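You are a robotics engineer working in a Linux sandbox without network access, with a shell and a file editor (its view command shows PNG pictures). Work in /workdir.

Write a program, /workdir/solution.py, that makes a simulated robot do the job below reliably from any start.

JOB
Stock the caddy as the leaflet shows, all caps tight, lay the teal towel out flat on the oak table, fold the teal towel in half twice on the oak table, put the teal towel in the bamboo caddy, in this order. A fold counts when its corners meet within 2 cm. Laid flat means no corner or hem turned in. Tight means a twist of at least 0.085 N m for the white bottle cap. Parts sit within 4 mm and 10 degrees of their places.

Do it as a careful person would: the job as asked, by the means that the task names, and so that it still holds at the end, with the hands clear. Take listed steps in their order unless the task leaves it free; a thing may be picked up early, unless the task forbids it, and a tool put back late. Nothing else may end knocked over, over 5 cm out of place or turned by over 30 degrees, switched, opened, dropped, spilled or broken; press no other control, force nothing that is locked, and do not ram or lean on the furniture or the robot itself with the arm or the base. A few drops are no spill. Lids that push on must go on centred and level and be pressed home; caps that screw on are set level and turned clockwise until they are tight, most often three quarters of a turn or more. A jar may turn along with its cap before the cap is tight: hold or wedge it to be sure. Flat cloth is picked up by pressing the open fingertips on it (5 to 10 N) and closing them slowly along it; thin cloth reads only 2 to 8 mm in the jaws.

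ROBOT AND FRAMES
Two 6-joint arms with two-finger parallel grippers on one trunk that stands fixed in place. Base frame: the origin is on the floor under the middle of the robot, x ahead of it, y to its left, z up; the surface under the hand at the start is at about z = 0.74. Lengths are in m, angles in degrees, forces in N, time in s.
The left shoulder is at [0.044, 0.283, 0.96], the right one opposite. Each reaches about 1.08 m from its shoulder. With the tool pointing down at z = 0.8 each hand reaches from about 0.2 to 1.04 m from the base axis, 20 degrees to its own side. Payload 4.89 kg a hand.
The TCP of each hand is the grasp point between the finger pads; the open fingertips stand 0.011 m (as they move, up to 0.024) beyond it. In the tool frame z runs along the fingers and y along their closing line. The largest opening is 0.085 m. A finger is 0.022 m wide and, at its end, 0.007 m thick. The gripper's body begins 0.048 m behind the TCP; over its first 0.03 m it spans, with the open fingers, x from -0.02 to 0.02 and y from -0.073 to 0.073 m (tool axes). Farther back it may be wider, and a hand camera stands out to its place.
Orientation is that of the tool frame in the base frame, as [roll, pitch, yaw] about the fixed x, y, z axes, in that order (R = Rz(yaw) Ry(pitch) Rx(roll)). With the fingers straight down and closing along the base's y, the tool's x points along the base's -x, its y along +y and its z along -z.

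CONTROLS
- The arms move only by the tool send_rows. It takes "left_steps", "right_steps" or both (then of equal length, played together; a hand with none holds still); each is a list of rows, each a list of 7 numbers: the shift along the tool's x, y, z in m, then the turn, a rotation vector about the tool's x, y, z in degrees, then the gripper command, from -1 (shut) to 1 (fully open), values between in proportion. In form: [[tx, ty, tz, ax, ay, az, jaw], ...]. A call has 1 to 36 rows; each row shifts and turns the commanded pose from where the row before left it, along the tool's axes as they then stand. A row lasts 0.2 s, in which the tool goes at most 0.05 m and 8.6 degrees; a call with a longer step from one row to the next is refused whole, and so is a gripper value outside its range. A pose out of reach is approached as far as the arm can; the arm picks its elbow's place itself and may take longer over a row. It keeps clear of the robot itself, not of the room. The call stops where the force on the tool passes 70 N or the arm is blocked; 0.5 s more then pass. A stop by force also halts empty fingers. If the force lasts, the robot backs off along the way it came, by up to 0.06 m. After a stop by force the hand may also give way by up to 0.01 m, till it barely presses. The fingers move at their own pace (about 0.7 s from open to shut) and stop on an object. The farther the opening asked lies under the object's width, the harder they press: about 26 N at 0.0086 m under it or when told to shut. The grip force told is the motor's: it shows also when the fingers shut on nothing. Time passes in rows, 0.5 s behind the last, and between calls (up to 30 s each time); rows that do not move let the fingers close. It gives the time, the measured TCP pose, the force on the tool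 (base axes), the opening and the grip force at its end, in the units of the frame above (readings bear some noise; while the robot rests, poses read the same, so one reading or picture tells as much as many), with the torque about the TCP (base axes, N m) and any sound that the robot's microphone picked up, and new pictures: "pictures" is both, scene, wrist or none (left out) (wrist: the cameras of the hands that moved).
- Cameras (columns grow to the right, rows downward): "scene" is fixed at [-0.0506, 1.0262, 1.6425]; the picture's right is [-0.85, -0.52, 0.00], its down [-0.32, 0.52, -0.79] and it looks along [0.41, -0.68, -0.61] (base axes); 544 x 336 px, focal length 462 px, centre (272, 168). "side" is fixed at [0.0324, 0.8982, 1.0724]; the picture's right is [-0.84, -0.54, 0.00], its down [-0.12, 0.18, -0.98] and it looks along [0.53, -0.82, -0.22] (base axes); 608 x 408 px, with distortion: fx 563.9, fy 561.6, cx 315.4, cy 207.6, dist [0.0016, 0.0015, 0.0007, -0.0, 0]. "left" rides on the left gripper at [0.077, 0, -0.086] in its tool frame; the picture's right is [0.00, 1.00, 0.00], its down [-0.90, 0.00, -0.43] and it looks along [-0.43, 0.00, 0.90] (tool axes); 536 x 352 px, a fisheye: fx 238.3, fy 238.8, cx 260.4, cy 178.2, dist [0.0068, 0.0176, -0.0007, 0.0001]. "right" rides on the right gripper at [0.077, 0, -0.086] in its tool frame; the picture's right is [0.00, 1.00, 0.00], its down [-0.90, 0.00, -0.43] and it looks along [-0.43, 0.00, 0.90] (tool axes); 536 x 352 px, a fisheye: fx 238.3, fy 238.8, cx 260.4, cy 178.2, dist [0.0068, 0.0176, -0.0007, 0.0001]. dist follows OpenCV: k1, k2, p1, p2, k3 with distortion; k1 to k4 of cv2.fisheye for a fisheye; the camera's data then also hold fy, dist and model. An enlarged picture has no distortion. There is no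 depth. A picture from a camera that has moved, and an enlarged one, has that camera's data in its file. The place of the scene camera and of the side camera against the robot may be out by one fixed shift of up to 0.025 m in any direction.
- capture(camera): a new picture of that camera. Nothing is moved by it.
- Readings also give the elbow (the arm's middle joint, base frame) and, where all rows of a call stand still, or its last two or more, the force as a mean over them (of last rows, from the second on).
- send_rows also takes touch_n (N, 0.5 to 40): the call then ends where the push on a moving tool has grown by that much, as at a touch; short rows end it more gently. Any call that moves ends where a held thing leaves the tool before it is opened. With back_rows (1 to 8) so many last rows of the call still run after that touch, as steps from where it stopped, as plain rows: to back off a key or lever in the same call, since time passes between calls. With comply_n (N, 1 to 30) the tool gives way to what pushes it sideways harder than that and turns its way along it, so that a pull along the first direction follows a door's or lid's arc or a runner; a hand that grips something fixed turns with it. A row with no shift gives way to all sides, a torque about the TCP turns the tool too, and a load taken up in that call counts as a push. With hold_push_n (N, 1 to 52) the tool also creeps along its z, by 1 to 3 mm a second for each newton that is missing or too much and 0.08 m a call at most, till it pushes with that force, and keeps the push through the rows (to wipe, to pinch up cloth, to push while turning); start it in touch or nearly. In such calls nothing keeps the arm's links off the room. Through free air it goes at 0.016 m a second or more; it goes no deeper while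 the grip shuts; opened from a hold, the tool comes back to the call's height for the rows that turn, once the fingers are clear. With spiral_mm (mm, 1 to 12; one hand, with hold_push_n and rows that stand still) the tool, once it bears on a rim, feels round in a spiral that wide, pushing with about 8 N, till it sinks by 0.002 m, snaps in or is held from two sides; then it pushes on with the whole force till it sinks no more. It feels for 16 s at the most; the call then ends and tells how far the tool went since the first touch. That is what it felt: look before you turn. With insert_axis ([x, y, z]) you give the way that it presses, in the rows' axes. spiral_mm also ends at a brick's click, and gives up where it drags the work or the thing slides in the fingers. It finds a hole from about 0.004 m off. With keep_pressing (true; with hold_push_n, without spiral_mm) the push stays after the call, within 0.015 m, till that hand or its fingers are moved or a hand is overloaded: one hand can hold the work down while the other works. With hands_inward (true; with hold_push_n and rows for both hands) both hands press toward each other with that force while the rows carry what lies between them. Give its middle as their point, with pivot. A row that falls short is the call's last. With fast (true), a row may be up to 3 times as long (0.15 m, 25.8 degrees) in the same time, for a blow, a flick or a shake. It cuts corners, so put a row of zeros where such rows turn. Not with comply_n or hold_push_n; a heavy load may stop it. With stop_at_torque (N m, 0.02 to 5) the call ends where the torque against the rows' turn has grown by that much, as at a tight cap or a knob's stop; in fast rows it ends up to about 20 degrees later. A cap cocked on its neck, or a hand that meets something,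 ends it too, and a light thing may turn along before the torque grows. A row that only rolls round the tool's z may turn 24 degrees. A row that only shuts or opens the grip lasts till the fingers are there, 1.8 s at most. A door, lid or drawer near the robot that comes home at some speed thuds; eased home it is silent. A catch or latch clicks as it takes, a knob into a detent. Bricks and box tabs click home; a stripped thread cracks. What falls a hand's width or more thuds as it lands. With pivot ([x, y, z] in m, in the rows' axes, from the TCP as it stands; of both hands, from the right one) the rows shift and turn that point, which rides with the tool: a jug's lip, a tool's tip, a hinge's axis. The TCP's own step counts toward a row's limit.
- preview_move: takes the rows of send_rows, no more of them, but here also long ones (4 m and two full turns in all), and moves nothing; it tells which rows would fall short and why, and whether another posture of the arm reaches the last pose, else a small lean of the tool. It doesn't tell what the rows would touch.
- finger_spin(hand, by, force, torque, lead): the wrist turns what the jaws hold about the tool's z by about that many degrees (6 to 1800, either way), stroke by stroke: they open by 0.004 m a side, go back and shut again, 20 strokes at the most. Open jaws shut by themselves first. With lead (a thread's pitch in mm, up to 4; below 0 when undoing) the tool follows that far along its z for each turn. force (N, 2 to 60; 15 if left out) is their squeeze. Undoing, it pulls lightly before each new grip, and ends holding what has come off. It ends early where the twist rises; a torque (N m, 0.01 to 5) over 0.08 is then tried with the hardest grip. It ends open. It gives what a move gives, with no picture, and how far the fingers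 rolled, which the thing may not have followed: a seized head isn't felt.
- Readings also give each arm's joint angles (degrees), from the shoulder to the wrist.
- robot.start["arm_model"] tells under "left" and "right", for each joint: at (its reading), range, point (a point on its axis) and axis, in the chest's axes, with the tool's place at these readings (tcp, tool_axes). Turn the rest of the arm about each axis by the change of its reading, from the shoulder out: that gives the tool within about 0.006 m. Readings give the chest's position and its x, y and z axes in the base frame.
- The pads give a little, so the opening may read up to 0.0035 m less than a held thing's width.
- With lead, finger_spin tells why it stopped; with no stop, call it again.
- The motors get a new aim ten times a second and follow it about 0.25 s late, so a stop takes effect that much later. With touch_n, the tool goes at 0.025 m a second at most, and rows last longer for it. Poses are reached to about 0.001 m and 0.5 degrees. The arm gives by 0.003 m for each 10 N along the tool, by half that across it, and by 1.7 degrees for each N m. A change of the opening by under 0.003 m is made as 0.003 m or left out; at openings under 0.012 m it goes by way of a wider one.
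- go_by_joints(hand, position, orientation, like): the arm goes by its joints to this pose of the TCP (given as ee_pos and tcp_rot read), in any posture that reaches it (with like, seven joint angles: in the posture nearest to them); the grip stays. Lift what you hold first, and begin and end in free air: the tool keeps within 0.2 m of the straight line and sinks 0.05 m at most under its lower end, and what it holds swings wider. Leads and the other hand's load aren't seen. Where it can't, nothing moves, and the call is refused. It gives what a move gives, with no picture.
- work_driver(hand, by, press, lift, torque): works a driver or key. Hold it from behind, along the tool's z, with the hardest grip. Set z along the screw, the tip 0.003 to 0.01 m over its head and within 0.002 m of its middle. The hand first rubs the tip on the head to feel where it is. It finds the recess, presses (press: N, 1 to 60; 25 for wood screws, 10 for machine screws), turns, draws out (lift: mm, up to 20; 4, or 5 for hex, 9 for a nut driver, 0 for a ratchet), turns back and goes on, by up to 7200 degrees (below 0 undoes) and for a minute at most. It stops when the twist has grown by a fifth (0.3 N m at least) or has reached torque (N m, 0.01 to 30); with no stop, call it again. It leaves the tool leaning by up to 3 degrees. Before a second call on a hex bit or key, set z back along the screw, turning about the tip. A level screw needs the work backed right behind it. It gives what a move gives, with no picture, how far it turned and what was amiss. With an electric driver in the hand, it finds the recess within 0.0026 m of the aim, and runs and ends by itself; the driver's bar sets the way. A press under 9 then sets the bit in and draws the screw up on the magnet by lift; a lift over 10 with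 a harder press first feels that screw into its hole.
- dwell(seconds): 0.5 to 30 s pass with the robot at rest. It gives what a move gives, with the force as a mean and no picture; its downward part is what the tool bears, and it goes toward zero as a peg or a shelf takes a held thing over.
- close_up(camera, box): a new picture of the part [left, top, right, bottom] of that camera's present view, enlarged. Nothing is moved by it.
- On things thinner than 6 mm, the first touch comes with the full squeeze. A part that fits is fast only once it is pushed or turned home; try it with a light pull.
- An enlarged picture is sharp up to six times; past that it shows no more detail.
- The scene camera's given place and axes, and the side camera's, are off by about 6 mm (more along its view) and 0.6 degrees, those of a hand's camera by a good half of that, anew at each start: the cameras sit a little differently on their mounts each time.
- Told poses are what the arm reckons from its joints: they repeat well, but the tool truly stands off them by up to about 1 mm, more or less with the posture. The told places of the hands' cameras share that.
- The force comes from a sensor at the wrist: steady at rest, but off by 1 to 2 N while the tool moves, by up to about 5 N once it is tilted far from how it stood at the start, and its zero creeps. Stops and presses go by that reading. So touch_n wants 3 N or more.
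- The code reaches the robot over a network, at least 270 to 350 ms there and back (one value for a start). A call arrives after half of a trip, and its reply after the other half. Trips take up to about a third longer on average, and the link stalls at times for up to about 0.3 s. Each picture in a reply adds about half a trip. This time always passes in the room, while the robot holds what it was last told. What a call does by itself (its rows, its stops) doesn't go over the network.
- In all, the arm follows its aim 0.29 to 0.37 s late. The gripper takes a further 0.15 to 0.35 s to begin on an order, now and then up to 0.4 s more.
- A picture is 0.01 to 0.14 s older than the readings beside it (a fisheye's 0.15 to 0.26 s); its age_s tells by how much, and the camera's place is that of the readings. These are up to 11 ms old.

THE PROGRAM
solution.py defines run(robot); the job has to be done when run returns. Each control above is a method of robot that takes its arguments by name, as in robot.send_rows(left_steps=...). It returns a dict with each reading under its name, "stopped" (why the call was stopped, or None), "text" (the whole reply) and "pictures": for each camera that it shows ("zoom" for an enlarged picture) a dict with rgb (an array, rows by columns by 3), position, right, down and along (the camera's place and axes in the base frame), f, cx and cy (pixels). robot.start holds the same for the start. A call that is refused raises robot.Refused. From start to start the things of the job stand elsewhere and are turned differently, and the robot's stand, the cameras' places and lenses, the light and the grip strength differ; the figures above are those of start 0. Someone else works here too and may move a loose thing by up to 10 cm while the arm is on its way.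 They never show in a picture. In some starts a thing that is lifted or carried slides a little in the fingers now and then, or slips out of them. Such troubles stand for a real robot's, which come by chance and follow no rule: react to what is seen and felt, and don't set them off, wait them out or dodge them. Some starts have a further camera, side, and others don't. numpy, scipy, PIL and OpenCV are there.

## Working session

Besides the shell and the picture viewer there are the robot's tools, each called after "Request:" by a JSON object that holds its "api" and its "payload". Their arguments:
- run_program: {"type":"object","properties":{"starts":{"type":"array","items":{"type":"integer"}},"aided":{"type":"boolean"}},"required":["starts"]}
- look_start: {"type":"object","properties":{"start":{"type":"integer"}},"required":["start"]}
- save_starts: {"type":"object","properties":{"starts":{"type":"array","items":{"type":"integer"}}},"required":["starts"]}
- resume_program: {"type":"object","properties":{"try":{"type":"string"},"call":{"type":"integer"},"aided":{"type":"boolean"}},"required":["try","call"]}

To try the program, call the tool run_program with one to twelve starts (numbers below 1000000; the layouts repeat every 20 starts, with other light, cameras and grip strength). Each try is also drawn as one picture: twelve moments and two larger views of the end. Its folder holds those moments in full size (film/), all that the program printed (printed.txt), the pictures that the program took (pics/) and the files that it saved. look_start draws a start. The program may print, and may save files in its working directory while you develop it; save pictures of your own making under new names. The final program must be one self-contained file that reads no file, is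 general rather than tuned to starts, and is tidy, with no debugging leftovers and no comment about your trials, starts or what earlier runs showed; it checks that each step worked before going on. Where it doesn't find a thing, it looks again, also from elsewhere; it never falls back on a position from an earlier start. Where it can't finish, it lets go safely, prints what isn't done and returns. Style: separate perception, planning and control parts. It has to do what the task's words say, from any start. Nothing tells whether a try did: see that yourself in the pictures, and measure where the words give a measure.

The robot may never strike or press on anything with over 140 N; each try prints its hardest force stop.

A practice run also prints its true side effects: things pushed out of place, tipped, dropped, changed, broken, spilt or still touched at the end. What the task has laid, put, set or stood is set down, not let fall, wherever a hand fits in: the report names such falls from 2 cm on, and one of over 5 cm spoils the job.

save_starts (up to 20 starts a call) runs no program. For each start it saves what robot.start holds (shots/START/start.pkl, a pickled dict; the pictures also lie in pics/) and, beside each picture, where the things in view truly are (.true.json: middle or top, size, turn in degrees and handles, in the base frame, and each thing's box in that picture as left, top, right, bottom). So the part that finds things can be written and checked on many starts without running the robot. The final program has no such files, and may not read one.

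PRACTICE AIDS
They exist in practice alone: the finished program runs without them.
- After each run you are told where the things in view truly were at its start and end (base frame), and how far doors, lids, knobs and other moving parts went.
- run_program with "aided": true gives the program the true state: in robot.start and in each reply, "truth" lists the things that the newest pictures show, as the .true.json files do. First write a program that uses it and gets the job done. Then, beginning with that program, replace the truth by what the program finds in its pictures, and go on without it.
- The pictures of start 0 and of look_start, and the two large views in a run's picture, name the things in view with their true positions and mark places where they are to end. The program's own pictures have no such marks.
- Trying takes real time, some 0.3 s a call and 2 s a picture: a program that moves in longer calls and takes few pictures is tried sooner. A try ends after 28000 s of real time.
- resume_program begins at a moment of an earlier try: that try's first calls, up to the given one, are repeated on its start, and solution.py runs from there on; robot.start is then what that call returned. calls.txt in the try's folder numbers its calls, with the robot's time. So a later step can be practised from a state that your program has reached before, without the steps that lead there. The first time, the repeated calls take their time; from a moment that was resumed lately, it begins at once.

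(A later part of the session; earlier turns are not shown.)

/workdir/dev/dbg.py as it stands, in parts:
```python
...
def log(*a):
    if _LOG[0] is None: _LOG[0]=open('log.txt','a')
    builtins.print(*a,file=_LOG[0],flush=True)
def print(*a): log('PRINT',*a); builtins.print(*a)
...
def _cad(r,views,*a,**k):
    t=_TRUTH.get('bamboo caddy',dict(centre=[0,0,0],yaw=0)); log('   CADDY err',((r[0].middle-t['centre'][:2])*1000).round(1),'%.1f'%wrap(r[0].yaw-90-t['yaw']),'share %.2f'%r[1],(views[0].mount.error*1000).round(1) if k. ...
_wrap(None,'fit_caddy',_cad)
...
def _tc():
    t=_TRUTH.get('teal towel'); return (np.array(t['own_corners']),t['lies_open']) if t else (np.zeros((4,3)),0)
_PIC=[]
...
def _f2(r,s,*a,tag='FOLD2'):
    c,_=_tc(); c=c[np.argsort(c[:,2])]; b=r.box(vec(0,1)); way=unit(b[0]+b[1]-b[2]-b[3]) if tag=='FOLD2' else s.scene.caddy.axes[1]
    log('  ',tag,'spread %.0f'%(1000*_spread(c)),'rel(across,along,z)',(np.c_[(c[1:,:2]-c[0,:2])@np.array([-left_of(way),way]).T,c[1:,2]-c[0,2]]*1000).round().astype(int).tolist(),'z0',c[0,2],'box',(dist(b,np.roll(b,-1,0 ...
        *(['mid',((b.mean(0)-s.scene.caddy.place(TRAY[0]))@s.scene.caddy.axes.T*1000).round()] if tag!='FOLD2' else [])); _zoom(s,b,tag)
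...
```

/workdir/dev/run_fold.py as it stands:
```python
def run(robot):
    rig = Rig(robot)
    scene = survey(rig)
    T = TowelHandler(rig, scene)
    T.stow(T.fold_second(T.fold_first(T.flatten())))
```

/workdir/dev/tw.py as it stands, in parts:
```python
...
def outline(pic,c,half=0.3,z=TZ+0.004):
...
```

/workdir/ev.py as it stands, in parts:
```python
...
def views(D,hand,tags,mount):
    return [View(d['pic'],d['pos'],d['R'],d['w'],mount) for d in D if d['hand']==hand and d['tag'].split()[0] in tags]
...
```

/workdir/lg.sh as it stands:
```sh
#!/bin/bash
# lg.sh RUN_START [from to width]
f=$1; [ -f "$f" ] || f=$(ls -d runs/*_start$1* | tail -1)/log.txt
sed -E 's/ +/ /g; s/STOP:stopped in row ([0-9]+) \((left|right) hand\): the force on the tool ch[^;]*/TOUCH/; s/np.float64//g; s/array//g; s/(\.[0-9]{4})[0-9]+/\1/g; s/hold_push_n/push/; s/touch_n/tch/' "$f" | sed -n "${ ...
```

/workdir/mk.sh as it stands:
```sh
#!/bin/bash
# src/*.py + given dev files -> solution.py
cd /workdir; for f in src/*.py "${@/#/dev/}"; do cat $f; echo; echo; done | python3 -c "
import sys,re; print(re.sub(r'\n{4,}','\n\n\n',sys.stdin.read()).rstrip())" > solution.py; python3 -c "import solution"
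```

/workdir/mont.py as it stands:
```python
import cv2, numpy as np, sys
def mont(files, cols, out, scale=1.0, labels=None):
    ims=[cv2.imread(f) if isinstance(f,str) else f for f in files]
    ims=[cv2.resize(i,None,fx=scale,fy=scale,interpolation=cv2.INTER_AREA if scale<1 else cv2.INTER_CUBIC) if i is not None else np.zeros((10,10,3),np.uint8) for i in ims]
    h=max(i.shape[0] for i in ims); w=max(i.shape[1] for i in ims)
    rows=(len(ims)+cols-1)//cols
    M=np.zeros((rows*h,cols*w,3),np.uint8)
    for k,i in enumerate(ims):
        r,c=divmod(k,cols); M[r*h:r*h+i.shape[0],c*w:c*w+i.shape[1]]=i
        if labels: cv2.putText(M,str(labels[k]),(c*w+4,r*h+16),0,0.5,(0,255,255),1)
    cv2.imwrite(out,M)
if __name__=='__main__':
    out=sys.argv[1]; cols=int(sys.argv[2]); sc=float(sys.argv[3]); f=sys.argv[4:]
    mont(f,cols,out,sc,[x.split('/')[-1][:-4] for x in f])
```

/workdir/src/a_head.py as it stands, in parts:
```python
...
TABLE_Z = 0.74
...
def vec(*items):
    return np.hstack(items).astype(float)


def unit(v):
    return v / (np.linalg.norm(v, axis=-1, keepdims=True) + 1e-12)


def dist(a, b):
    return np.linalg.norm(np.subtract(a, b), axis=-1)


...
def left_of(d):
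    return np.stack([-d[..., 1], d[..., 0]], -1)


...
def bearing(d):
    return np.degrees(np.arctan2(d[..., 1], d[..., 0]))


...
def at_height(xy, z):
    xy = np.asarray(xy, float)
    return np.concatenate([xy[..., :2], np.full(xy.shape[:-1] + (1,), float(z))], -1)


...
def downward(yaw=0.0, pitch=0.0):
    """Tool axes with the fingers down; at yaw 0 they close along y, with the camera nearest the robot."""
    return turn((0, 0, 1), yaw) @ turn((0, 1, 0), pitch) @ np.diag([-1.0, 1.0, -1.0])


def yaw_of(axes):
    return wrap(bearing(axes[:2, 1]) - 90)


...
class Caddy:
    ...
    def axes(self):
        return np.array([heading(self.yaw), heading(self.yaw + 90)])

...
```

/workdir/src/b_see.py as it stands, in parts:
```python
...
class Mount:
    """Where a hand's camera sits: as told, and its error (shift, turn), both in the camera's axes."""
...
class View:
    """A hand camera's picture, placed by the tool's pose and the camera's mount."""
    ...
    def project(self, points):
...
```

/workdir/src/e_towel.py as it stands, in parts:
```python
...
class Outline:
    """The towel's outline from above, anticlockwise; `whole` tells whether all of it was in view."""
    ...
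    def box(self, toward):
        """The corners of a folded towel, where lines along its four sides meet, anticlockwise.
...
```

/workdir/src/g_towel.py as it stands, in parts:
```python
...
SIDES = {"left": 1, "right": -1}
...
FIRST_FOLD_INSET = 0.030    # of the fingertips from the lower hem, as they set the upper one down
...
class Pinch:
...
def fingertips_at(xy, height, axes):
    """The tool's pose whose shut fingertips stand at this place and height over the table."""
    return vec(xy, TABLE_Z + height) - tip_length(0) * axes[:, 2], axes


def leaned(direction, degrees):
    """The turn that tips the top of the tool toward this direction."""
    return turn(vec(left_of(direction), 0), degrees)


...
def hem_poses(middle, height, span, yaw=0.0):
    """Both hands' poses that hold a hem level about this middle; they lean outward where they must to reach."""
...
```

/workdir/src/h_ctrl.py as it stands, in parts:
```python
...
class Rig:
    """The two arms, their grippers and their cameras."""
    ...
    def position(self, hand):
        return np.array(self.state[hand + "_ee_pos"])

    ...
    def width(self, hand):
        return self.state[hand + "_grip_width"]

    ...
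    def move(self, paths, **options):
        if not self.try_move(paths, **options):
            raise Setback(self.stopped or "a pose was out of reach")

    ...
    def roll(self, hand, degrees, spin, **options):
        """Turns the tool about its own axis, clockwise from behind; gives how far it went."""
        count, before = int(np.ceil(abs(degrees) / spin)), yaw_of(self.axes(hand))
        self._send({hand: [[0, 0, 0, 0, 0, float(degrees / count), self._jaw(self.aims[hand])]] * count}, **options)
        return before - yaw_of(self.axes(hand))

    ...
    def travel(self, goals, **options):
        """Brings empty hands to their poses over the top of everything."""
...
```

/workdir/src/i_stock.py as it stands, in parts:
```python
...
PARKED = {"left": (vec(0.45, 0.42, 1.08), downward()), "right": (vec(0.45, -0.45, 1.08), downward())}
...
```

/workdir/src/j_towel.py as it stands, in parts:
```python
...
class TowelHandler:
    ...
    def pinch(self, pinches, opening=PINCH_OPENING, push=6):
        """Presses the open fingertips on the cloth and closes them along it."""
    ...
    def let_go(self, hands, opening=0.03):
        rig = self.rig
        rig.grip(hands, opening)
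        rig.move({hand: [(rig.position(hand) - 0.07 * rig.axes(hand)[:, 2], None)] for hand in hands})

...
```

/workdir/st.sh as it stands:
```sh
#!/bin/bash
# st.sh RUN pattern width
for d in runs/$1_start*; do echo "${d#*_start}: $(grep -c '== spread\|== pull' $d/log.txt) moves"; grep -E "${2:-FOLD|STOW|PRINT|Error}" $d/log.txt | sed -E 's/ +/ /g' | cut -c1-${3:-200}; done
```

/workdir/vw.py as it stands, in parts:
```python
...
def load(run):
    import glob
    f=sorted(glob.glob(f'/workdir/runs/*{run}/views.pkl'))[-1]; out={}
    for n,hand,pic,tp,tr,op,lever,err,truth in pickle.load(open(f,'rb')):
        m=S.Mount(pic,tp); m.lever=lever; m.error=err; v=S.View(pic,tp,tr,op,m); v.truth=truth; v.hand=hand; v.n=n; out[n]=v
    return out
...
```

```bash
cd /workdir && ./st.sh 031 'FOLD|STOW|CORNER|PRINT|Setback' 175
```

```text
30: 4 moves
PRINT setback: stopped in row 35 (left hand): the force on the tool passed its limit at 75 N (the readings are from after the stop); the commanded pose is now the measured one
 CORNER [ 0.5126 -0.065 ] vs expected [-2. -0.] vs true [-1.0, -1.0]
 CORNER [ 0.5094 -0.3602] vs expected [-6. 5.] vs true [-4.0, 1.0]
 FOLD1 top-bottom L [ 5. 10. 4.] R [ 5. 15. 6.] box [153. 311. 129. 296.] area 0.471
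 CORNER [ 0.6566 -0.0701] vs expected [-6. 9.] vs true [141.0, -0.0]
 CORNER [ 0.5185 -0.065 ] vs expected [9. 2.] vs true [2.0, 5.0]
 FOLD2 spread 28 rel(across,along,z) [[3, 11, 5], [-9, -14, 11], [13, -4, 18]] z0 0.743 box [157. 154. 133. 143.] area 0.237
 STOW spread 23 rel(across,along,z) [[-10, -15, 10], [1, 5, 10], [10, -10, 18]] z0 0.753 box [159. 146. 142. 140.] area 0.235 mid [1. 7.]
31: 2 moves
 CORNER [ 0.5064 -0.062 ] vs expected [31. 8.] vs true [-1.0, -1.0]
 CORNER [ 0.4815 -0.3542] vs expected [ 7. 16.] vs true [-0.0, -0.0]
 FOLD1 top-bottom L [17. 8. 7.] R [ 27. -23. 0.] box [140. 301. 137. 299.] area 0.464
 CORNER [ 0.6446 -0.0703] vs expected [1. 8.] vs true [126.0, -3.0]
 CORNER [ 0.5015 -0.082 ] vs expected [ -3. -13.] vs true [-1.0, -7.0]
 FOLD2 spread 31 rel(across,along,z) [[16, 10, 5], [-7, -11, 7], [17, -15, 37]] z0 0.743 box [156. 159. 155. 146.] area 0.255
 STOW spread 28 rel(across,along,z) [[-14, -10, 2], [-17, -22, 9], [9, -21, 27]] z0 0.753 box [154. 141. 160. 154.] area 0.250 mid [0. 2.]
32: 2 moves
 CORNER [ 0.4181 -0.0304] vs expected [18. 10.] vs true [0.0, -1.0]
 CORNER [ 0.4085 -0.325 ] vs expected [ 9. 15.] vs true [-1.0, -0.0]
 FOLD1 top-bottom L [3. 9. 5.] R [ 23. -27. 0.] box [144. 308. 130. 301.] area 0.465
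 CORNER [ 0.5589 -0.0356] vs expected [1. 9.] vs true [138.0, -4.0]
 CORNER [ 0.422 -0.0322] vs expected [ 7. -3.] vs true [1.0, -0.0]
 FOLD2 spread 48 rel(across,along,z) [[1, 13, 6], [-28, -25, 10], [13, -11, 24]] z0 0.743 box [159. 151. 150. 152.] area 0.253
 raise Setback(self.stopped or "a pose was out of reach")
<run_path>.Setback: a pose was out of reach
33: 2 moves
 CORNER [0.4411 0.038 ] vs expected [16. 8.] vs true [0.0, -1.0]
 CORNER [ 0.4337 -0.2558] vs expected [ 9. 14.] vs true [1.0, 0.0]
 FOLD1 top-bottom L [18. 4. 4.] R [ 6. 10. 8.] box [140. 308. 124. 300.] area 0.440
 CORNER [0.5805 0.0334] vs expected [ 1. 10.] vs true [123.0, 2.0]
 CORNER [0.4788 0.0547] vs expected [38. 13.] vs true [21.0, 24.0]
 FOLD2 spread 35 rel(across,along,z) [[20, 8, 2], [1, -15, 24], [29, 6, 33]] z0 0.743 box [156. 148. 138. 142.] area 0.233
 STOW spread 40 rel(across,along,z) [[8, 0, 5], [13, -1, 18], [-19, -25, 20]] z0 0.753 box [152. 138. 148. 137.] area 0.223 mid [3. 3.]
34: 1 moves
 CORNER [ 0.403 -0.2212] vs expected [ 3. -16.] vs true [1.0, -0.0]
 CORNER [ 0.4226 -0.515 ] vs expected [ 23. -10.] vs true [1.0, 1.0]
 FOLD1 top-bottom L [6. 7. 6.] R [14. 9. 6.] box [154. 304. 130. 299.] area 0.472
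 raise Setback("the fingers took only one layer")
<run_path>.Setback: the fingers took only one layer
35: 2 moves
 CORNER [ 0.4298 -0.0718] vs expected [30. 8.] vs true [-0.0, -1.0]
 CORNER [ 0.408 -0.3658] vs expected [ 8. 14.] vs true [0.0, 0.0]
 FOLD1 top-bottom L [17. 9. 5.] R [ 0. 14. 6.] box [150. 316. 127. 292.] area 0.461
 CORNER [ 0.5683 -0.0803] vs expected [-1. 14.] vs true [129.0, -2.0]
 CORNER [ 0.4618 -0.0571] vs expected [41. 9.] vs true [23.0, 21.0]
 FOLD2 spread 32 rel(across,along,z) [[15, 11, 3], [31, 9, 33], [14, 6, 44]] z0 0.743 box [172. 152. 141. 142.] area 0.248
 STOW spread 44 rel(across,along,z) [[8, 23, 0], [31, 31, 26], [14, 29, 39]] z0 0.753 box [143. 143. 153. 137.] area 0.226 mid [5. 1.]
36: 2 moves
 CORNER [ 0.418 -0.0356] vs expected [23. 14.] vs true [0.0, -1.0]
 CORNER [ 0.398 -0.3293] vs expected [ 3. 21.] vs true [-1.0, 1.0]
 FOLD1 top-bottom L [11. 9. 6.] R [15. 8. 7.] box [142. 306. 123. 298.] area 0.440
 CORNER [ 0.5556 -0.0408] vs expected [ 1. 14.] vs true [139.0, 1.0]
 CORNER [ 0.412 -0.0509] vs expected [ -3. -19.] vs true [1.0, -3.0]
 FOLD2 spread 25 rel(across,along,z) [[-3, 3, 6], [9, 2, 28], [2, -22, 29]] z0 0.743 box [138. 160. 133. 144.] area 0.227
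 STOW spread 27 rel(across,along,z) [[-13, 0, 7], [1, -8, 13], [5, -20, 30]] z0 0.753 box [130. 148. 137. 146.] area 0.217 mid [-5. 5.]
37: 5 moves
PRINT setback: the towel is not in the fingers
 CORNER [ 0.394 -0.2007] vs expected [-6. -1.] vs true [-1.0, 0.0]
 CORNER [ 0.398 -0.4946] vs expected [-2. 5.] vs true [-1.0, 2.0]
 FOLD1 top-bottom L [ 9. 11. 5.] R [ 2. 16. 6.] box [156. 316. 124. 293.] area 0.466
 CORNER [ 0.5406 -0.2057] vs expected [-4. 6.] vs true [138.0, -2.0]
 CORNER [ 0.4109 -0.1952] vs expected [21. 1.] vs true [8.0, 9.0]
 FOLD2 spread 24 rel(across,along,z) [[9, 12, 5], [24, 2, 29], [7, -2, 42]] z0 0.743 box [157. 154. 142. 143.] area 0.241
 STOW spread 27 rel(across,along,z) [[0, 14, 4], [16, -7, 20], [-4, -2, 24]] z0 0.753 box [147. 161. 141. 146.] area 0.240 mid [-1. 10.]
38: 4 moves
 CORNER [0.4275 0.029 ] vs expected [ 2. -1.] vs true [-3.0, -1.0]
 CORNER [ 0.431 -0.2644] vs expected [6. 6.] vs true [-2.0, 2.0]
 FOLD1 top-bottom L [ 5. 10. 5.] R [ 11. -20. 1.] box [150. 308. 135. 292.] area 0.471
 CORNER [0.5703 0.0239] vs expected [-4. 6.] vs true [138.0, -0.0]
 CORNER [0.4351 0.0305] vs expected [11. 5.] vs true [3.0, 6.0]
 FOLD2 spread 38 rel(across,along,z) [[3, 9, 5], [-14, -25, 12], [14, -7, 29]] z0 0.743 box [152. 151. 135. 142.] area 0.230
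 STOW spread 38 rel(across,along,z) [[-13, -36, 7], [-3, -5, 8], [12, -22, 16]] z0 0.753 box [152. 141. 136. 150.] area 0.229 mid [-2. 11.]
39: 3 moves
 CORNER [ 0.397 -0.101] vs expected [-3. 4.] vs true [-2.0, -1.0]
 CORNER [ 0.3914 -0.3944] vs expected [-9. 11.] vs true [-3.0, 2.0]
 FOLD1 top-bottom L [-1. 12. 5.] R [ 5. 15. 6.] box [151. 313. 125. 294.] area 0.465
 CORNER [ 0.5394 -0.1041] vs expected [-5. 12.] vs true [142.0, 12.0]
 CORNER [ 0.395 -0.099] vs expected [1. 2.] vs true [-0.0, 6.0]
 FOLD2 spread 25 rel(across,along,z) [[-3, 11, 6], [5, -5, 25], [-8, -14, 29]] z0 0.743 box [146. 152. 138. 141.] area 0.228
 STOW spread 30 rel(across,along,z) [[-5, 16, 9], [1, -3, 29], [-24, -8, 30]] z0 0.754 box [139. 158. 150. 137.] area 0.231 mid [-5. -9.]
```

```bash
cd /workdir
python3 - <<'E'
import glob,cv2
from mont import mont
F=[];L=[]
for s in (30,31,32,33,35,38):
    for t in ('f1','FOLD2','STOW'):
        g=glob.glob(f'runs/031_start{s}/z{t}_*.png'); im=cv2.imread(g[0]) if g else None
        if im is not None: k=330/im.shape[0]; im=cv2.resize(im,None,fx=k,fy=k,interpolation=cv2.INTER_AREA); 
        F.append(im if im is not None else F[-1]*0); L.append(f'{s} {t}')
import numpy as np
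rows=[np.hstack([cv2.putText(i.copy(),l,(4,16),0,0.6,(0,255,255),1) for i,l in zip(F[k:k+3],L[k:k+3])]) for k in range(0,len(F),3)]
w=max(r.shape[1] for r in rows); cv2.imwrite('v/m.png',np.vstack([np.pad(r,((0,0),(0,w-r.shape[1]),(0,0))) for r in rows[:4]]))
E
```

```text
(no output)
```

View /workdir/v/m.png

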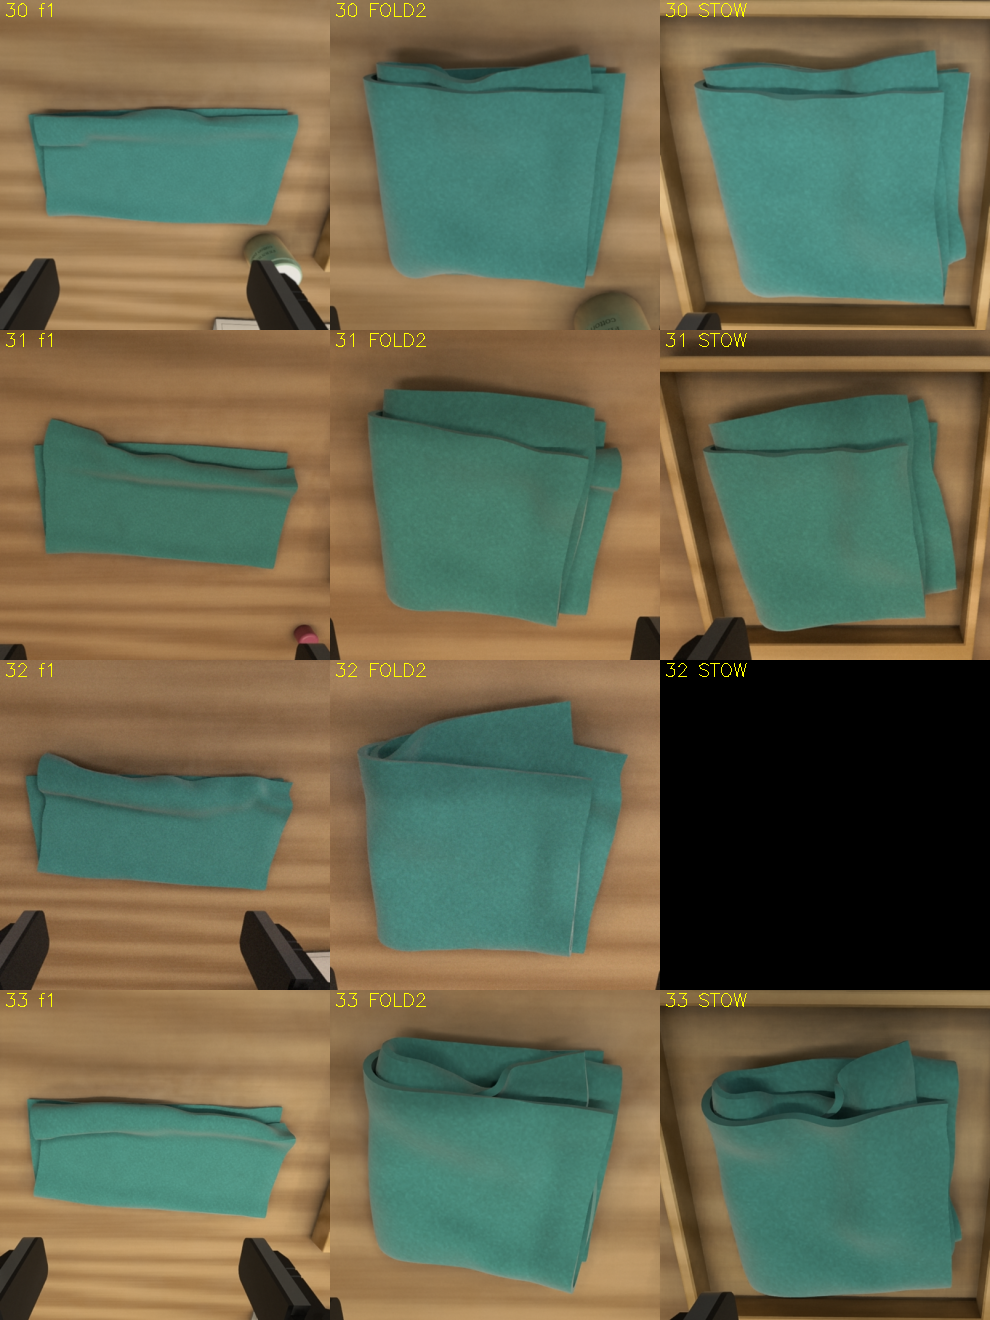

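```bash
cd /workdir && cat vw.py | head -30; ./lg.sh 31 | grep -n -A22 'fold_first' | cut -c1-200 | head -30; ls runs/031_start31/ runs/031_start31/pics | tr '\n' ' '
```

```text
import sys,pickle,importlib,numpy as np,cv2
sys.path.insert(0,'/workdir')
import solution as S
def load(run):
    import glob
    f=sorted(glob.glob(f'/workdir/runs/*{run}/views.pkl'))[-1]; out={}
    for n,hand,pic,tp,tr,op,lever,err,truth in pickle.load(open(f,'rb')):
        m=S.Mount(pic,tp); m.lever=lever; m.error=err; v=S.View(pic,tp,tr,op,m); v.truth=truth; v.hand=hand; v.n=n; out[n]=v
    return out
def sheet(ims,cols,name='v/a.png',scale=1):
    h=max(i.shape[0] for i in ims); w=max(i.shape[1] for i in ims); rows=-(-len(ims)//cols)
    o=np.zeros((rows*h,cols*w,3),np.uint8)
    for k,i in enumerate(ims): o[k//cols*h:k//cols*h+i.shape[0],k%cols*w:k%cols*w+i.shape[1]]=i
    if scale!=1: o=cv2.resize(o,None,fx=scale,fy=scale,interpolation=cv2.INTER_AREA if scale<1 else cv2.INTER_CUBIC)
    cv2.imwrite(name,o[...,::-1])
if __name__=='__main__':
    V=load(sys.argv[1]); ns=[int(a) for a in sys.argv[2:]]
    if not ns: print([(n,v.hand[0],v.tool_pos.round(2).tolist()) for n,v in V.items()])
    else: sheet([V[n].picture['rgb'] for n in ns],2)
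67:== fold_first 
68- OPTS [('0.09', -1), ('0.28', 1), ('0.55', -1), ('0.56', 1)]
69-52 t138 l [ 0.4316 -0.0921 0.8099] y-87 F[0.7, -0.9, 0.8] T0.01 w0.0403 g0.0 r [ 0.4375 -0.3421 0.8092] y92 F[0.1, 0.2, 0.5] T0.0 w0.0403 g0.0 
70-53 t141 l [ 0.4304 -0.092 0.7659] y-87 F[0.2, 0.4, 2.4] T0.01 w0.0403 g0.5 tch=4 TOUCH; the commanded pose now li
71-54 t144 r [ 0.4376 -0.3433 0.7663] y92 F[-1.2, 0.7, 4.0] T0.0 w0.0403 g0.3 tch=4 TOUCH; the commanded pose now l
72-55 t147 l [ 0.4312 -0.092 0.7672] y-87 F[2.2, -1.2, 6.7] T0.0 w0.0046 g30.0 r [ 0.4374 -0.3432 0.7677] y92 F[-1.7, 0.6, 6.2] T0.02 w0.0038 g29.8 push=6 
73-56 t151 l [ 0.5758 -0.095 1.0899] y-90 F[0.8, -0.9, -0.9] T0.04 w0.0046 g29.8 r [ 0.5762 -0.3457 1.0912] y90 F[-0.5, 0.7, -0.4] T0.03 w0.0038 g29.6 
74-57 t152 l [ 0.575 -0.0948 1.0945] y-90 F[-0.2, -2.0, -0.4] T0.05 w0.0046 g29.9 r [ 0.5751 -0.3459 1.0941] y90 F[-0.3, 0.8, -0.2] T0.03 w0.0038 g30.1 
75-58 t158 l [ 0.596 -0.0944 0.8891] y-90 F[0.9, -1.8, -0.7] T0.07 w0.0046 g29.7 r [ 0.5952 -0.3459 0.8894] y90 F[-0.2, 1.4, 0.8] T0.04 w0.0038 g29.3 
76-59 look left
77- OUTLINE 4 area 0.038 open 0.49 whole False flat False [[0.507, -0.061, 0.743], [0.482, -0.354, 0.743], [0.594, -0.367, 0.864], [0.583, -0.074, 0.853]]
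78- CORNER [ 0.5064 -0.062 ] vs expected [31. 8.] vs true [-1.0, -1.0]
79-60 look right
80- OUTLINE 5 area 0.039 open 0.49 whole False flat False [[0.507, -0.061, 0.743], [0.482, -0.354, 0.743], [0.594, -0.367, 0.864], [0.583, -0.074, 0.853]]
81- CORNER [ 0.4815 -0.3542] vs expected [ 7. 16.] vs true [-0.0, -0.0]
82-61 t163 l [ 0.536 -0.0753 0.7783] y-95 F[0.6, -1.3, 0.2] T0.08 w0.0046 g29.8 r [ 0.5138 -0.3255 0.7793] y85 F[0.6, 0.5, 1.4] T0.07 w0.0038 g30.2 
83-62 t164 l [ 0.5359 -0.0753 0.7782] y-95 F[0.5, -0.5, 0.1] T0.01 w0.0304 g0.1 r [ 0.5136 -0.3254 0.7793] y85 F[-0.3, 0.3, 0.9] T0.0 w0.0301 g0.1 
84-63 t166 l [ 0.5354 -0.075 0.8481] y-95 F[0.1, -0.4, -0.4] T-0.02 w0.0304 g0.2 r [ 0.513 -0.3262 0.8489] y85 F[-0.6, 0.0, 0.3] T-0.02 w0.0301 g0.0 
85-64 t167 l [ 0.5354 -0.0754 0.9103] y-95 F[0.8, -1.3, -0.7] T0.0 w0.0304 g0.1 r [ 0.5137 -0.3256 0.9096] y85 F[-0.3, -0.2, 0.5] T-0.01 w0.0301 g0.0 
86-65 t172 l [0.4508 0.1995 1.0803] y-45 F[0.4, -0.6, -0.2] T0.0 w0.0851 g0.1 r [ 0.5202 -0.2205 0.981 ] y-0 F[-0.4, -0.2, -0.1] T-0.02 w0.0851 g0.0 
87-66 look right
88- OUTLINE 6 area 0.471 open 0.5 whole False flat False [[0.503, -0.062, 0.743], [0.493, -0.357, 0.743], [0.466, -0.334, 0.743], [0.52, -0.054, 0.75]]
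89-67 t175 l [0.4494 0.2128 1.0801] y-45 F[0.8, -1.1, -1.2] T0.0 w0.0851 g0.1 r [ 0.5321 -0.208 1.1195] y-0 F[-0.5, 0.1, 0.3] T-0.01 w0.0851 g0.1 
runs/031_start31/: calls.txt film film.png log.txt o01.png o02.png o03.png o04.png o05.png o06.png o07.png o08.png o09.png o10.png o11.png pics printed.txt solution.py views.pkl zFOLD2_10.png zSTOW_11.png zf1_7.png  runs/031_start31/pics: 000_left.json 000_left.png 000_right.json 000_right.png 000_scene.json 000_scene.png 000_side.json 000_side.png 002_left.json 002_left.png 003_right.json 003_right.png 006_left.json 006_left.png 007_right.json 007_right.png 009_left.json 009_left.png 010_right.json 010_right.png 013_left.json 013_left.png 014_right.json 014_right.png 018_right.json 018_right.png 021_right.json 021_right.png 025_left.json 025_left.png 028_left.json 028_left.png 030_left.json 030_left.png 034_right.json 034_right.png 048_right.json 048_right.png 068_right.json 068_right.png 078_left.json 078_left.png 079_right.json 079_right.png 087_right.json 087_right.png 089_right.json 089_right.png 090_zoom.json 090_zoom.png 097_right.json 097_right.png 104_right.json 104_right.png 105_zoom.json 105_zoom.png 119_right.json 119_right.png 120_zoom.json 120_zoom.png 
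```

```bash
cd /workdir && cat > fl.py <<'E'
import sys,re,pickle,glob,numpy as np,cv2
np.set_printoptions(precision=0,suppress=True)
run=sys.argv[1]; ims=[]
for d in sorted(glob.glob(f'runs/{run}_start*')):
    V=[v for v in pickle.load(open(d+'/views.pkl','rb')) if abs(v[3][2]-0.889)<0.004 and v[5]<0.01 and v[1] in('left','right')][:2]
    out=[]
    for n,hand,pic,tp,tr,op,lever,err,truth in V:
        c=np.array([t for t in truth if t['name']=='teal towel'][0]['own_corners']); k=np.argmin(np.linalg.norm(c-tp,axis=1))
        out.append(f"{hand[0]} w{op} corner-tip {(c[k]-tp+[0,0,0.024])*1000}")
        if d[-2:] in sys.argv[2].split(','): ims.append(cv2.resize(pic['rgb'][110:340,130:400,::-1],None,fx=1.4,fy=1.4))
    print(d[-2:],*out,[l.strip()[:60] for l in open(d+'/log.txt') if 'FOLD1' in l])
cv2.imwrite('v/m.png',np.vstack([np.hstack(ims[k:k+4]) for k in range(0,len(ims),4)]))
E
python3 fl.py 031 30,31,32,33,36,39
```

```text
30 l w0.0043 corner-tip [-6. 20. -5.] r w0.0043 corner-tip [ -1. -20.  -2.] ['FOLD1 top-bottom L [ 5. 10.  4.] R [ 5. 15.  6.] box [153. 3']
31 l w0.0046 corner-tip [-13.  20. -12.] r w0.0038 corner-tip [ -1. -21.  -1.] ['FOLD1 top-bottom L [17.  8.  7.] R [ 27. -23.   0.] box [140']
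32 l w0.0043 corner-tip [-10.  15. -12.] r w0.004 corner-tip [ -1. -20.  -1.] ['FOLD1 top-bottom L [3. 9. 5.] R [ 23. -27.   0.] box [144. 3']
33 l w0.0045 corner-tip [-10.  14. -13.] r w0.0038 corner-tip [ -2. -22.  -1.] ['FOLD1 top-bottom L [18.  4.  4.] R [ 6. 10.  8.] box [140. 3']
34 l w0.0041 corner-tip [-1. 19. -3.] r w0.0041 corner-tip [ -1. -22.  -0.] ['FOLD1 top-bottom L [6. 7. 6.] R [14.  9.  6.] box [154. 304.']
35 l w0.0044 corner-tip [-12.  22. -13.] r w0.004 corner-tip [ -2. -22.  -1.] ['FOLD1 top-bottom L [17.  9.  5.] R [ 0. 14.  6.] box [150. 3']
36 l w0.0045 corner-tip [-13.  22. -11.] r w0.0039 corner-tip [ -2. -20.  -1.] ['FOLD1 top-bottom L [11.  9.  6.] R [15.  8.  7.] box [142. 3']
37 l w0.0041 corner-tip [-6. 20. -3.] r w0.0043 corner-tip [ -2. -20.  -1.] ['FOLD1 top-bottom L [ 9. 11.  5.] R [ 2. 16.  6.] box [156. 3']
38 l w0.0041 corner-tip [-3. 20. -4.] r w0.0044 corner-tip [ -2. -20.  -3.] ['FOLD1 top-bottom L [ 5. 10.  5.] R [ 11. -20.   1.] box [150']
39 l w0.004 corner-tip [-9. 21. -6.] r w0.004 corner-tip [ -2. -20.  -0.] ['FOLD1 top-bottom L [-1. 12.  5.] R [ 5. 15.  6.] box [151. 3']
```

View /workdir/v/m.png

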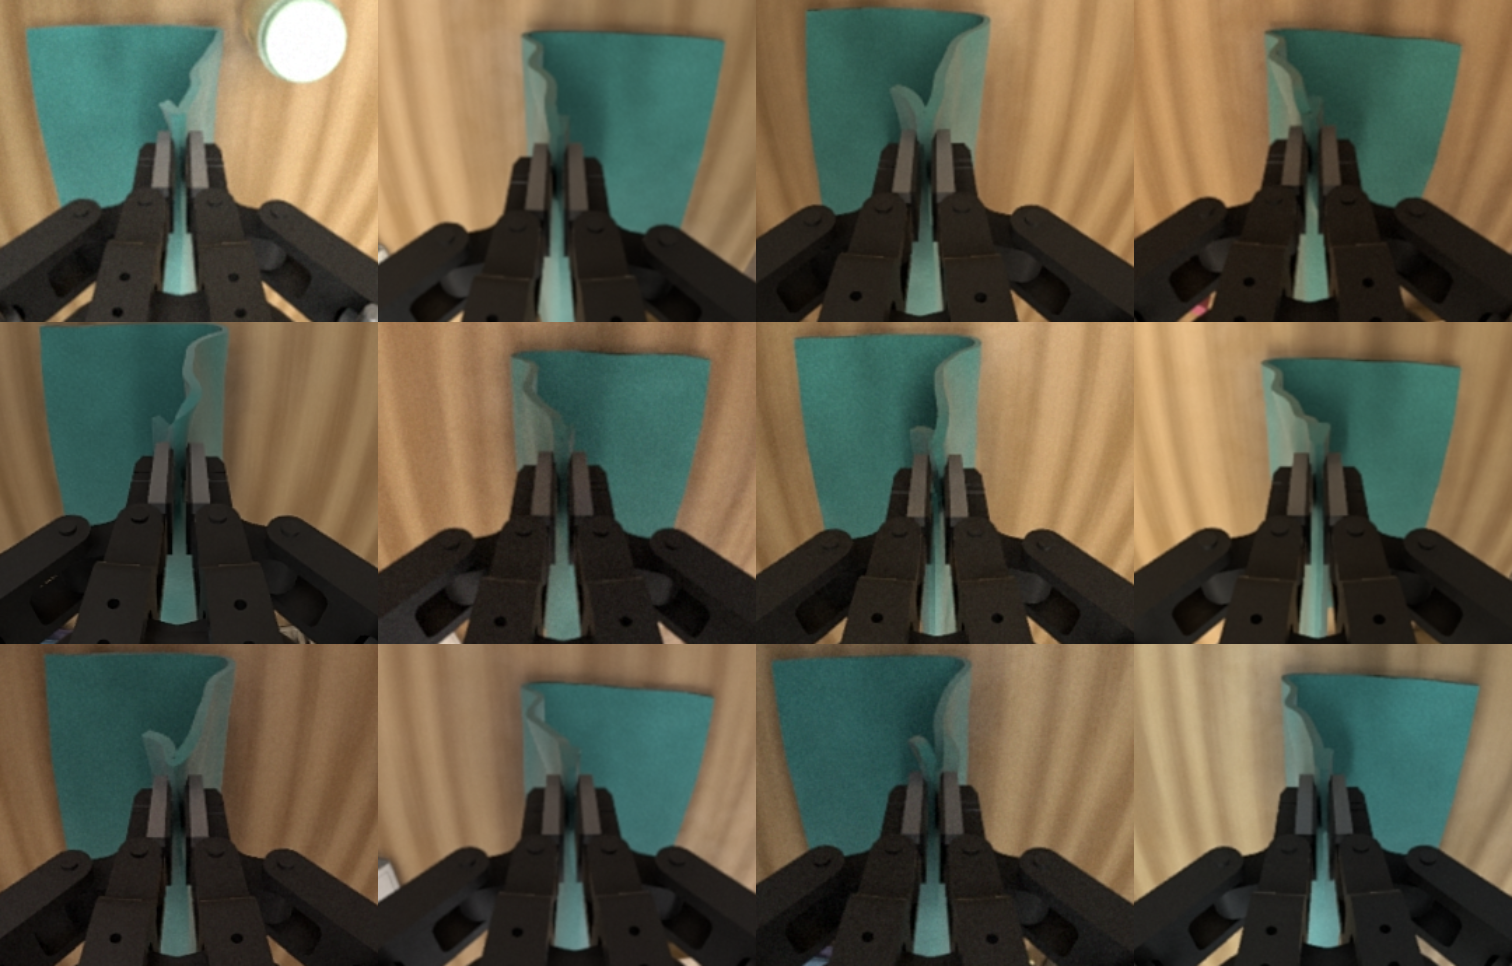

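```bash
cd /workdir
for s in 30 31 32 33 34 35 36 37 38 39; do echo -n "$s: "; grep -B2 '== fold_first' runs/031_start$s/log.txt | head -1 | tr '\n' ' '; grep SPOT runs/031_start$s/log.txt; done; sed -n '46,54p' runs/031_start31/calls.txt | cut -c1-100; ./lg.sh 31 | sed -n '62,66p' | cut -c1-80; ./lg.sh 30 | grep -B6 'PRINT' | cut -c1-220
```

```text
30: 81 look right    SPOT [ 0.615 -0.215]
31: 51 look right    SPOT [ 0.575 -0.22 ]
32: 53 look right    SPOT [ 0.5  -0.19]
33: 55 look right    SPOT [ 0.525 -0.12 ]
34: 39 look right    SPOT [ 0.5   -0.355]
35: 53 look right    SPOT [ 0.5  -0.23]
36: 50 look right    SPOT [ 0.495 -0.2  ]
37: 88 look right    SPOT [ 0.5  -0.35]
38: 78 look right    SPOT [ 0.525 -0.12 ]
39: 66 look right    SPOT [ 0.5   -0.255]
46 122.3 s send_rows
47 124.2 s send_rows
48 125.7 s send_rows
49 127.1 s send_rows
50 132.2 s send_rows
51 132.6 s capture
52 137.8 s send_rows
53 140.9 s send_rows
54 144.0 s send_rows
48 t126 l [ 0.4483 -0.0911 0.8474] y-90 F[0.9, -0.9, -0.4] T0.0 w0.0304 g0.1 r [
49 t127 l [ 0.4483 -0.0909 0.91 ] y-90 F[-0.2, -0.3, -1.2] T-0.01 w0.0304 g0.0 r
50 t132 l [0.4504 0.2002 1.0802] y-45 F[0.2, -2.2, -0.7] T0.0 w0.0851 g0.1 r [ 0
51 look right
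 OUTLINE 3 area 0.964 open 1.0 whole True flat True [[0.699, -0.065, 0.749], [0.
71 t198 r [ 0.7136 -0.2525 0.7673] y109 F[0.2, 0.1, 0.7] T0.01 w0.0196 g0.1 
72 t200 r [ 0.7136 -0.2524 0.7678] y109 F[0.0, -0.6, 0.2] T0.04 w0.0043 g22.7 
73 t204 l [ 0.6156 -0.0886 1.0912] y-90 F[0.3, -0.2, -0.1] T0.07 w0.004 g22.9 r [ 0.6126 -0.3412 1.0893] y90 F[0.0, 0.7, -1.2] T0.08 w0.0043 g22.7 
74 t205 l [ 0.6145 -0.0897 1.0947] y-90 F[0.4, 0.4, -0.2] T0.05 w0.004 g22.7 r [ 0.6154 -0.3399 1.0935] y90 F[-0.2, -0.3, -0.7] T0.08 w0.0043 g22.9 
75 t207 l [ 0.6154 -0.088 1.0943] y-90 F[0.4, -0.5, 0.3] T0.04 w0.004 g22.9 r [ 0.6149 -0.3426 1.0944] y90 F[0.3, 0.6, -0.9] T0.09 w0.0043 g22.7 tch=3 
76 t215 l [ 0.7388 -0.093 0.825 ] y-90 F[-0.8, 0.1, -0.8] T0.02 w0.004 g23.2 r [ 0.7338 -0.3421 0.7929] y90 F[0.0, 0.3, 0.3] T0.06 w0.0043 g23.1 STOP:stopped in row 35 (l
PRINT setback: stopped in row 35 (left hand): the force on the tool passed its limit at 75 N (the readings are from after the stop); the commanded pose is now the measure
```

```bash
cd /workdir && cat > dev/xb.py <<'E'
np.set_printoptions(precision=0, suppress=True, linewidth=200)
class X(TowelHandler):
    def __init__(s, robot):
        s.rig = Rig(robot); s.ims = []; s.robot = robot
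    def true(s, hand='right', keep=True):
        rep = s.robot.capture(camera=hand); s.rig.state.update(rep)
        for t in rep['truth']:
            if t['name'] == 'bamboo caddy' and 'top' not in t: s.caddy = Caddy(np.array(t['centre'][:2]), t['yaw'] + 90)
        if keep: s.add(rep['pictures'][hand]['rgb'])
        s.pic = rep['pictures'][hand]
        t = [t for t in rep['truth'] if t['name'] == 'teal towel']
        if t: s.c = np.array(t[0]['own_corners']); s.open = t[0]['lies_open']
        return s.c
    def add(s, rgb):
        k = min(400 / rgb.shape[1], 280 / rgb.shape[0]); im = cv2.resize(rgb, None, fx=k, fy=k, interpolation=cv2.INTER_AREA)
        s.ims.append(np.pad(im, ((0, 280 - im.shape[0]), (0, 400 - im.shape[1]), (0, 0))))
        ims = s.ims + [s.ims[0] * 0] * (-len(s.ims) % 4)
        cv2.imwrite('x.png', np.vstack([np.hstack(ims[k:k + 4]) for k in range(0, len(ims), 4)])[..., ::-1])
    def over(s, xy, z=0.24, half=0.17):
        s.rig.travel({"right": (vec(xy - vec(0.03, 0), TABLE_Z + z), downward()), "left": (vec(0.45, max(xy[1] + 0.42, 0.1), 1.08), downward(-45))}, opening=0.085, settle=1)
        c = s.true(keep=False); v = View(s.pic, s.rig.position('right'), s.rig.axes('right'), 0.085, Mount(s.pic, s.rig.position('right')))
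        s.outline = Outline(v, xy, 0.25, TABLE_Z + 0.01); s.b = s.outline.box(vec(0, 1))
        p = v.project(at_height(s.b, TABLE_Z + 0.015)); lo = np.maximum(p.min(0) - 12, 0); hi = np.minimum(p.max(0) + 12, (535, 351))
        s.add(s.robot.close_up(camera='right', box=[int(x) for x in (*lo, *hi)])['pictures']['zoom']['rgb'])
        return c
    def sq(s):
        c = s.true(keep=False); o = np.argsort(c[:, 0]); n, f = o[:2], o[2:]
        s.NL, s.NR = n[np.argsort(-c[n, 1])]; s.FL, s.FR = f[np.argsort(-c[f, 1])]
        return c[:, :2]
    def rep1(s, tag='F1'):
        c = s.c * 1000; print(tag, 'near-far L', c[s.NL] - c[s.FL], 'R', c[s.NR] - c[s.FR], 'box', dist(s.b, np.roll(s.b, -1, 0)) * 1000)
    def rep2(s, tag='F2'):
        c = s.c * 1000; c = c[np.argsort(c[:, 2])]
        print(tag, 'spread %.0f' % max(dist(a[:2], b[:2]) for a in c for b in c), (c[1:] - c[0]).round().astype(int).tolist(), np.argsort(s.c[:, 2]), 'box', dist(s.b, np.roll(s.b, -1, 0)) * 1000)
E
cat > dev/exp.py <<'E'
OPEN=0.04; PHI=0; OFF=0.004
def run(robot):
    x = X(robot); rig = x.rig; c = x.sq()
    L, R = (c[x.NL] + c[x.FL]) / 2, (c[x.NR] + c[x.FR]) / 2; j = unit(L - R); f = -left_of(j); yaw = bearing(f)
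    P = {'left': Pinch(L - 0.022 * j - OFF * f, yaw - 90 + PHI), 'right': Pinch(R + 0.022 * j - OFF * f, yaw + 90 + PHI)}
    x.pinch(P, OPEN); print(rig.width('left'), rig.width('right'))
    span = dist(L, R) - 0.044; m = (L + R) / 2
    def go(W, **k):
        p = [hem_poses(m + a * f, z, span, yaw) for a, z in W]; rig.move({h: [q[h] for q in p] for h in SIDES}, **k)
    go([(0, 0.03), (0, 0.10), (-0.03, 0.15), (-0.10, 0.15)], step=0.02, settle=2); c = x.true(); print('hang', (c[[x.NL, x.FL, x.NR, x.FR]] - vec(m - 0.1 * f, 0.74)) * 1000)
    go([(-0.08, 0.135), (-0.04, 0.12), (0.0, 0.095), (0.035, 0.055), (0.055, 0.02)], step=0.015); x.true()
    x.let_go(SIDES); x.true()
    x.over(m); x.rep1()
E
./mk.sh xb.py exp.py
```

```text
(no output)
```

Request:
{"api": "resume_program", "payload": {"try": "031_start31", "call": 51, "aided": true}}

```text
start 31: the program ran to its end; ended at 168 s after 16 calls; force stops 0; side effects: none; picture: runs/032_start31/film.png
truly, at the start (base frame, m): micellar water bottle middle [0.474, 0.37, 0.791], turned 86.0 degrees; cotton pad jar middle [0.372, 0.32, 0.773], turned -80.0 degrees; face brush middle [0.755, 0.228, 0.787], turned 85.0 degrees; white bottle cap middle [0.563, 0.289, 0.749], turned 32.0 degrees; bamboo jar lid middle [0.717, 0.29, 0.747], turned -88.0 degrees; brush cover middle [0.752, -0.005, 0.753], turned 151.0 degrees; teal towel middle [0.632, -0.411, 0.758], its own corners [[0.645, -0.332, 0.743], [0.68, -0.452, 0.742], [0.623, -0.578, 0.744], [0.536, -0.317, 0.743]], 41% lying open; oak table top [0.688, -0.02, 0.74], turned -90.0 degrees; bamboo caddy top [0.488, 0.125, 0.75], turned -90.0 degrees; bamboo caddy middle [0.528, 0.125, 0.756], turned -90.0 degrees; purple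 colour pan middle [0.573, 0.495, 0.745], turned -90.0 degrees; dust cover middle [0.653, 0.495, 0.745], turned -90.0 degrees; leaflet middle [0.916, 0.097, 0.873], turned -90.0 degrees; orange colour pan middle [0.493, 0.495, 0.745], turned -90.0 degrees; dust cover middle [0.418, 0.495, 0.745], turned -90.0 degrees; pink colour pan middle [0.573, 0.57, 0.745], turned -90.0 degrees
truly, at the end (base frame, m): micellar water bottle middle [0.474, 0.37, 0.791], turned 86.0 degrees; cotton pad jar middle [0.372, 0.32, 0.773], turned -80.0 degrees; face brush middle [0.755, 0.228, 0.787], turned 85.0 degrees; white bottle cap middle [0.563, 0.289, 0.749], turned 32.0 degrees; bamboo jar lid middle [0.717, 0.29, 0.747], turned -88.0 degrees; brush cover middle [0.752, -0.005, 0.753], turned 151.0 degrees; teal towel middle [0.554, -0.213, 0.746], its own corners [[0.486, -0.069, 0.743], [0.497, -0.365, 0.743], [0.491, -0.366, 0.748], [0.477, -0.068, 0.751]], 51% lying open; oak table top [0.688, -0.02, 0.74], turned -90.0 degrees; bamboo caddy top [0.488, 0.125, 0.75], turned -90.0 degrees; bamboo caddy middle [0.528, 0.125, 0.756], turned -90.0 degrees; orange colour pan middle [0.493, 0.495, 0.745], turned -90.0 degrees; dust cover middle [0.418, 0.495, 0.745], turned -90.0 degrees
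0.0038 0.0046
hang [[ -10.  147.   15.]
 [  13.  143.   18.]
 [  -8. -150.   17.]
 [  15. -148.   15.]]
F1 near-far L [-9.  1.  8.] R [-6. -1.  5.] box [148. 298. 151. 293.]
```

```bash
cd /workdir; cp $(ls -d runs/* | tail -1)/x.png v/m.png
```

```text
(no output)
```

View /workdir/v/m.png

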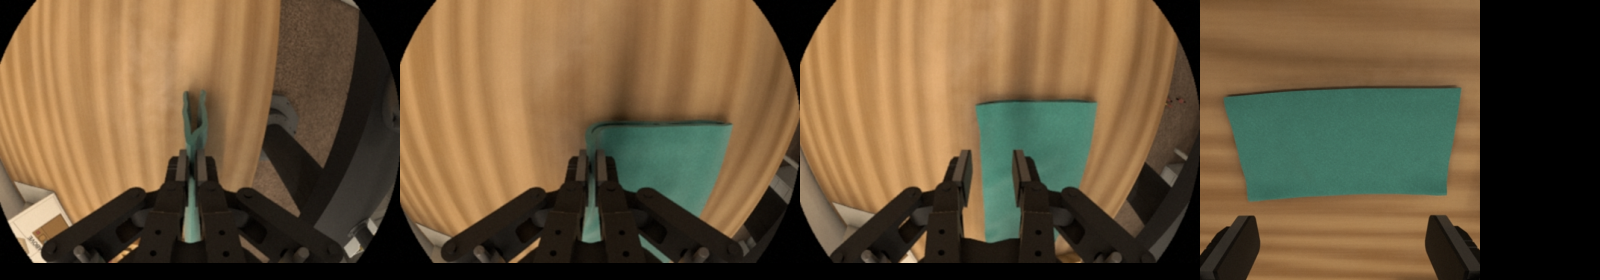

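```bash
cd /workdir
cat >> dev/xb.py <<'E'
    def g1(x, OPEN=0.04, PHI=0, OFF=0.0075):
        rig = x.rig; c = x.sq()
        L, R = (c[x.NL] + c[x.FL]) / 2, (c[x.NR] + c[x.FR]) / 2; j = unit(L - R); f = -left_of(j); yaw = bearing(f)
        P = {'left': Pinch(L - 0.022 * j - OFF * f, yaw - 90 + PHI), 'right': Pinch(R + 0.022 * j - OFF * f, yaw + 90 + PHI)}
        x.pinch(P, OPEN); span = dist(L, R) - 0.044; m = (L + R) / 2
        def go(W, **k):
            p = [hem_poses(m + a * f, z, span, yaw) for a, z in W]; rig.move({h: [q[h] for q in p] for h in SIDES}, **k)
        go([(0, 0.03), (0, 0.10), (-0.03, 0.15), (-0.10, 0.15)], step=0.02, settle=2); c = x.true(keep=False); print('hang', ((c[[x.NL, x.FL, x.NR, x.FR]] - vec(m - 0.1 * f, 0.74)) * 1000).round().astype(int).tolist())
        go([(-0.08, 0.135), (-0.04, 0.12), (0.0, 0.095), (0.035, 0.055), (0.055, 0.02)], step=0.015)
        x.let_go(SIDES); x.over(m); x.rep1()
    def g2(x, OPEN=0.05, PUSH=10, OFF=0.005, sign=1, lean=0, across=0):
        rig = x.rig; b = x.b; way = sign * unit(b[0] + b[1] - b[2] - b[3]); m = b.mean(0); ax = downward(bearing(sign * way) - 90)
        rig.travel({'left': PARKED['left']})
        x.pinch({'right': Pinch(m - OFF * way + across * left_of(sign * way), yaw_of(ax))}, OPEN, PUSH); print('w', rig.width('right'))
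        def go(W, **k): rig.move({'right': [fingertips_at(m + a * way, z, leaned(way, lean * l) @ ax) for a, z, l in W]}, **k)
        go([(0, 0.03, 0), (0, 0.10, 0), (-0.03, 0.15, 0), (-0.10, 0.15, 0)], step=0.02, settle=2); c = x.true(); print('hang', ((c - vec(m - 0.1 * way, 0.74)) * 1000).round().astype(int).tolist())
        go([(-0.08, 0.135, 0), (-0.04, 0.12, .2), (0.0, 0.095, .5), (0.035, 0.06, .8), (0.055, 0.03, 1)], step=0.015); x.true()
        x.let_go(['right'], 0.04); x.over(m, 0.2); x.rep2()
E
cat > dev/exp.py <<'E'
def run(robot):
    x = X(robot); x.g1(PHI=12); x.g2()
E
./mk.sh xb.py exp.py; cat > xv.sh <<'E'
#!/bin/bash
# stack x.png of the last N runs
cd /workdir; python3 - $(ls -d runs/* | tail -${1:-1}) <<'P'
import sys,cv2,numpy as np
cv2.imwrite('v/m.png',np.vstack([cv2.imread(d+'/x.png') for d in sys.argv[1:]]))
P
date
E
chmod +x xv.sh
```

```text
(no output)
```

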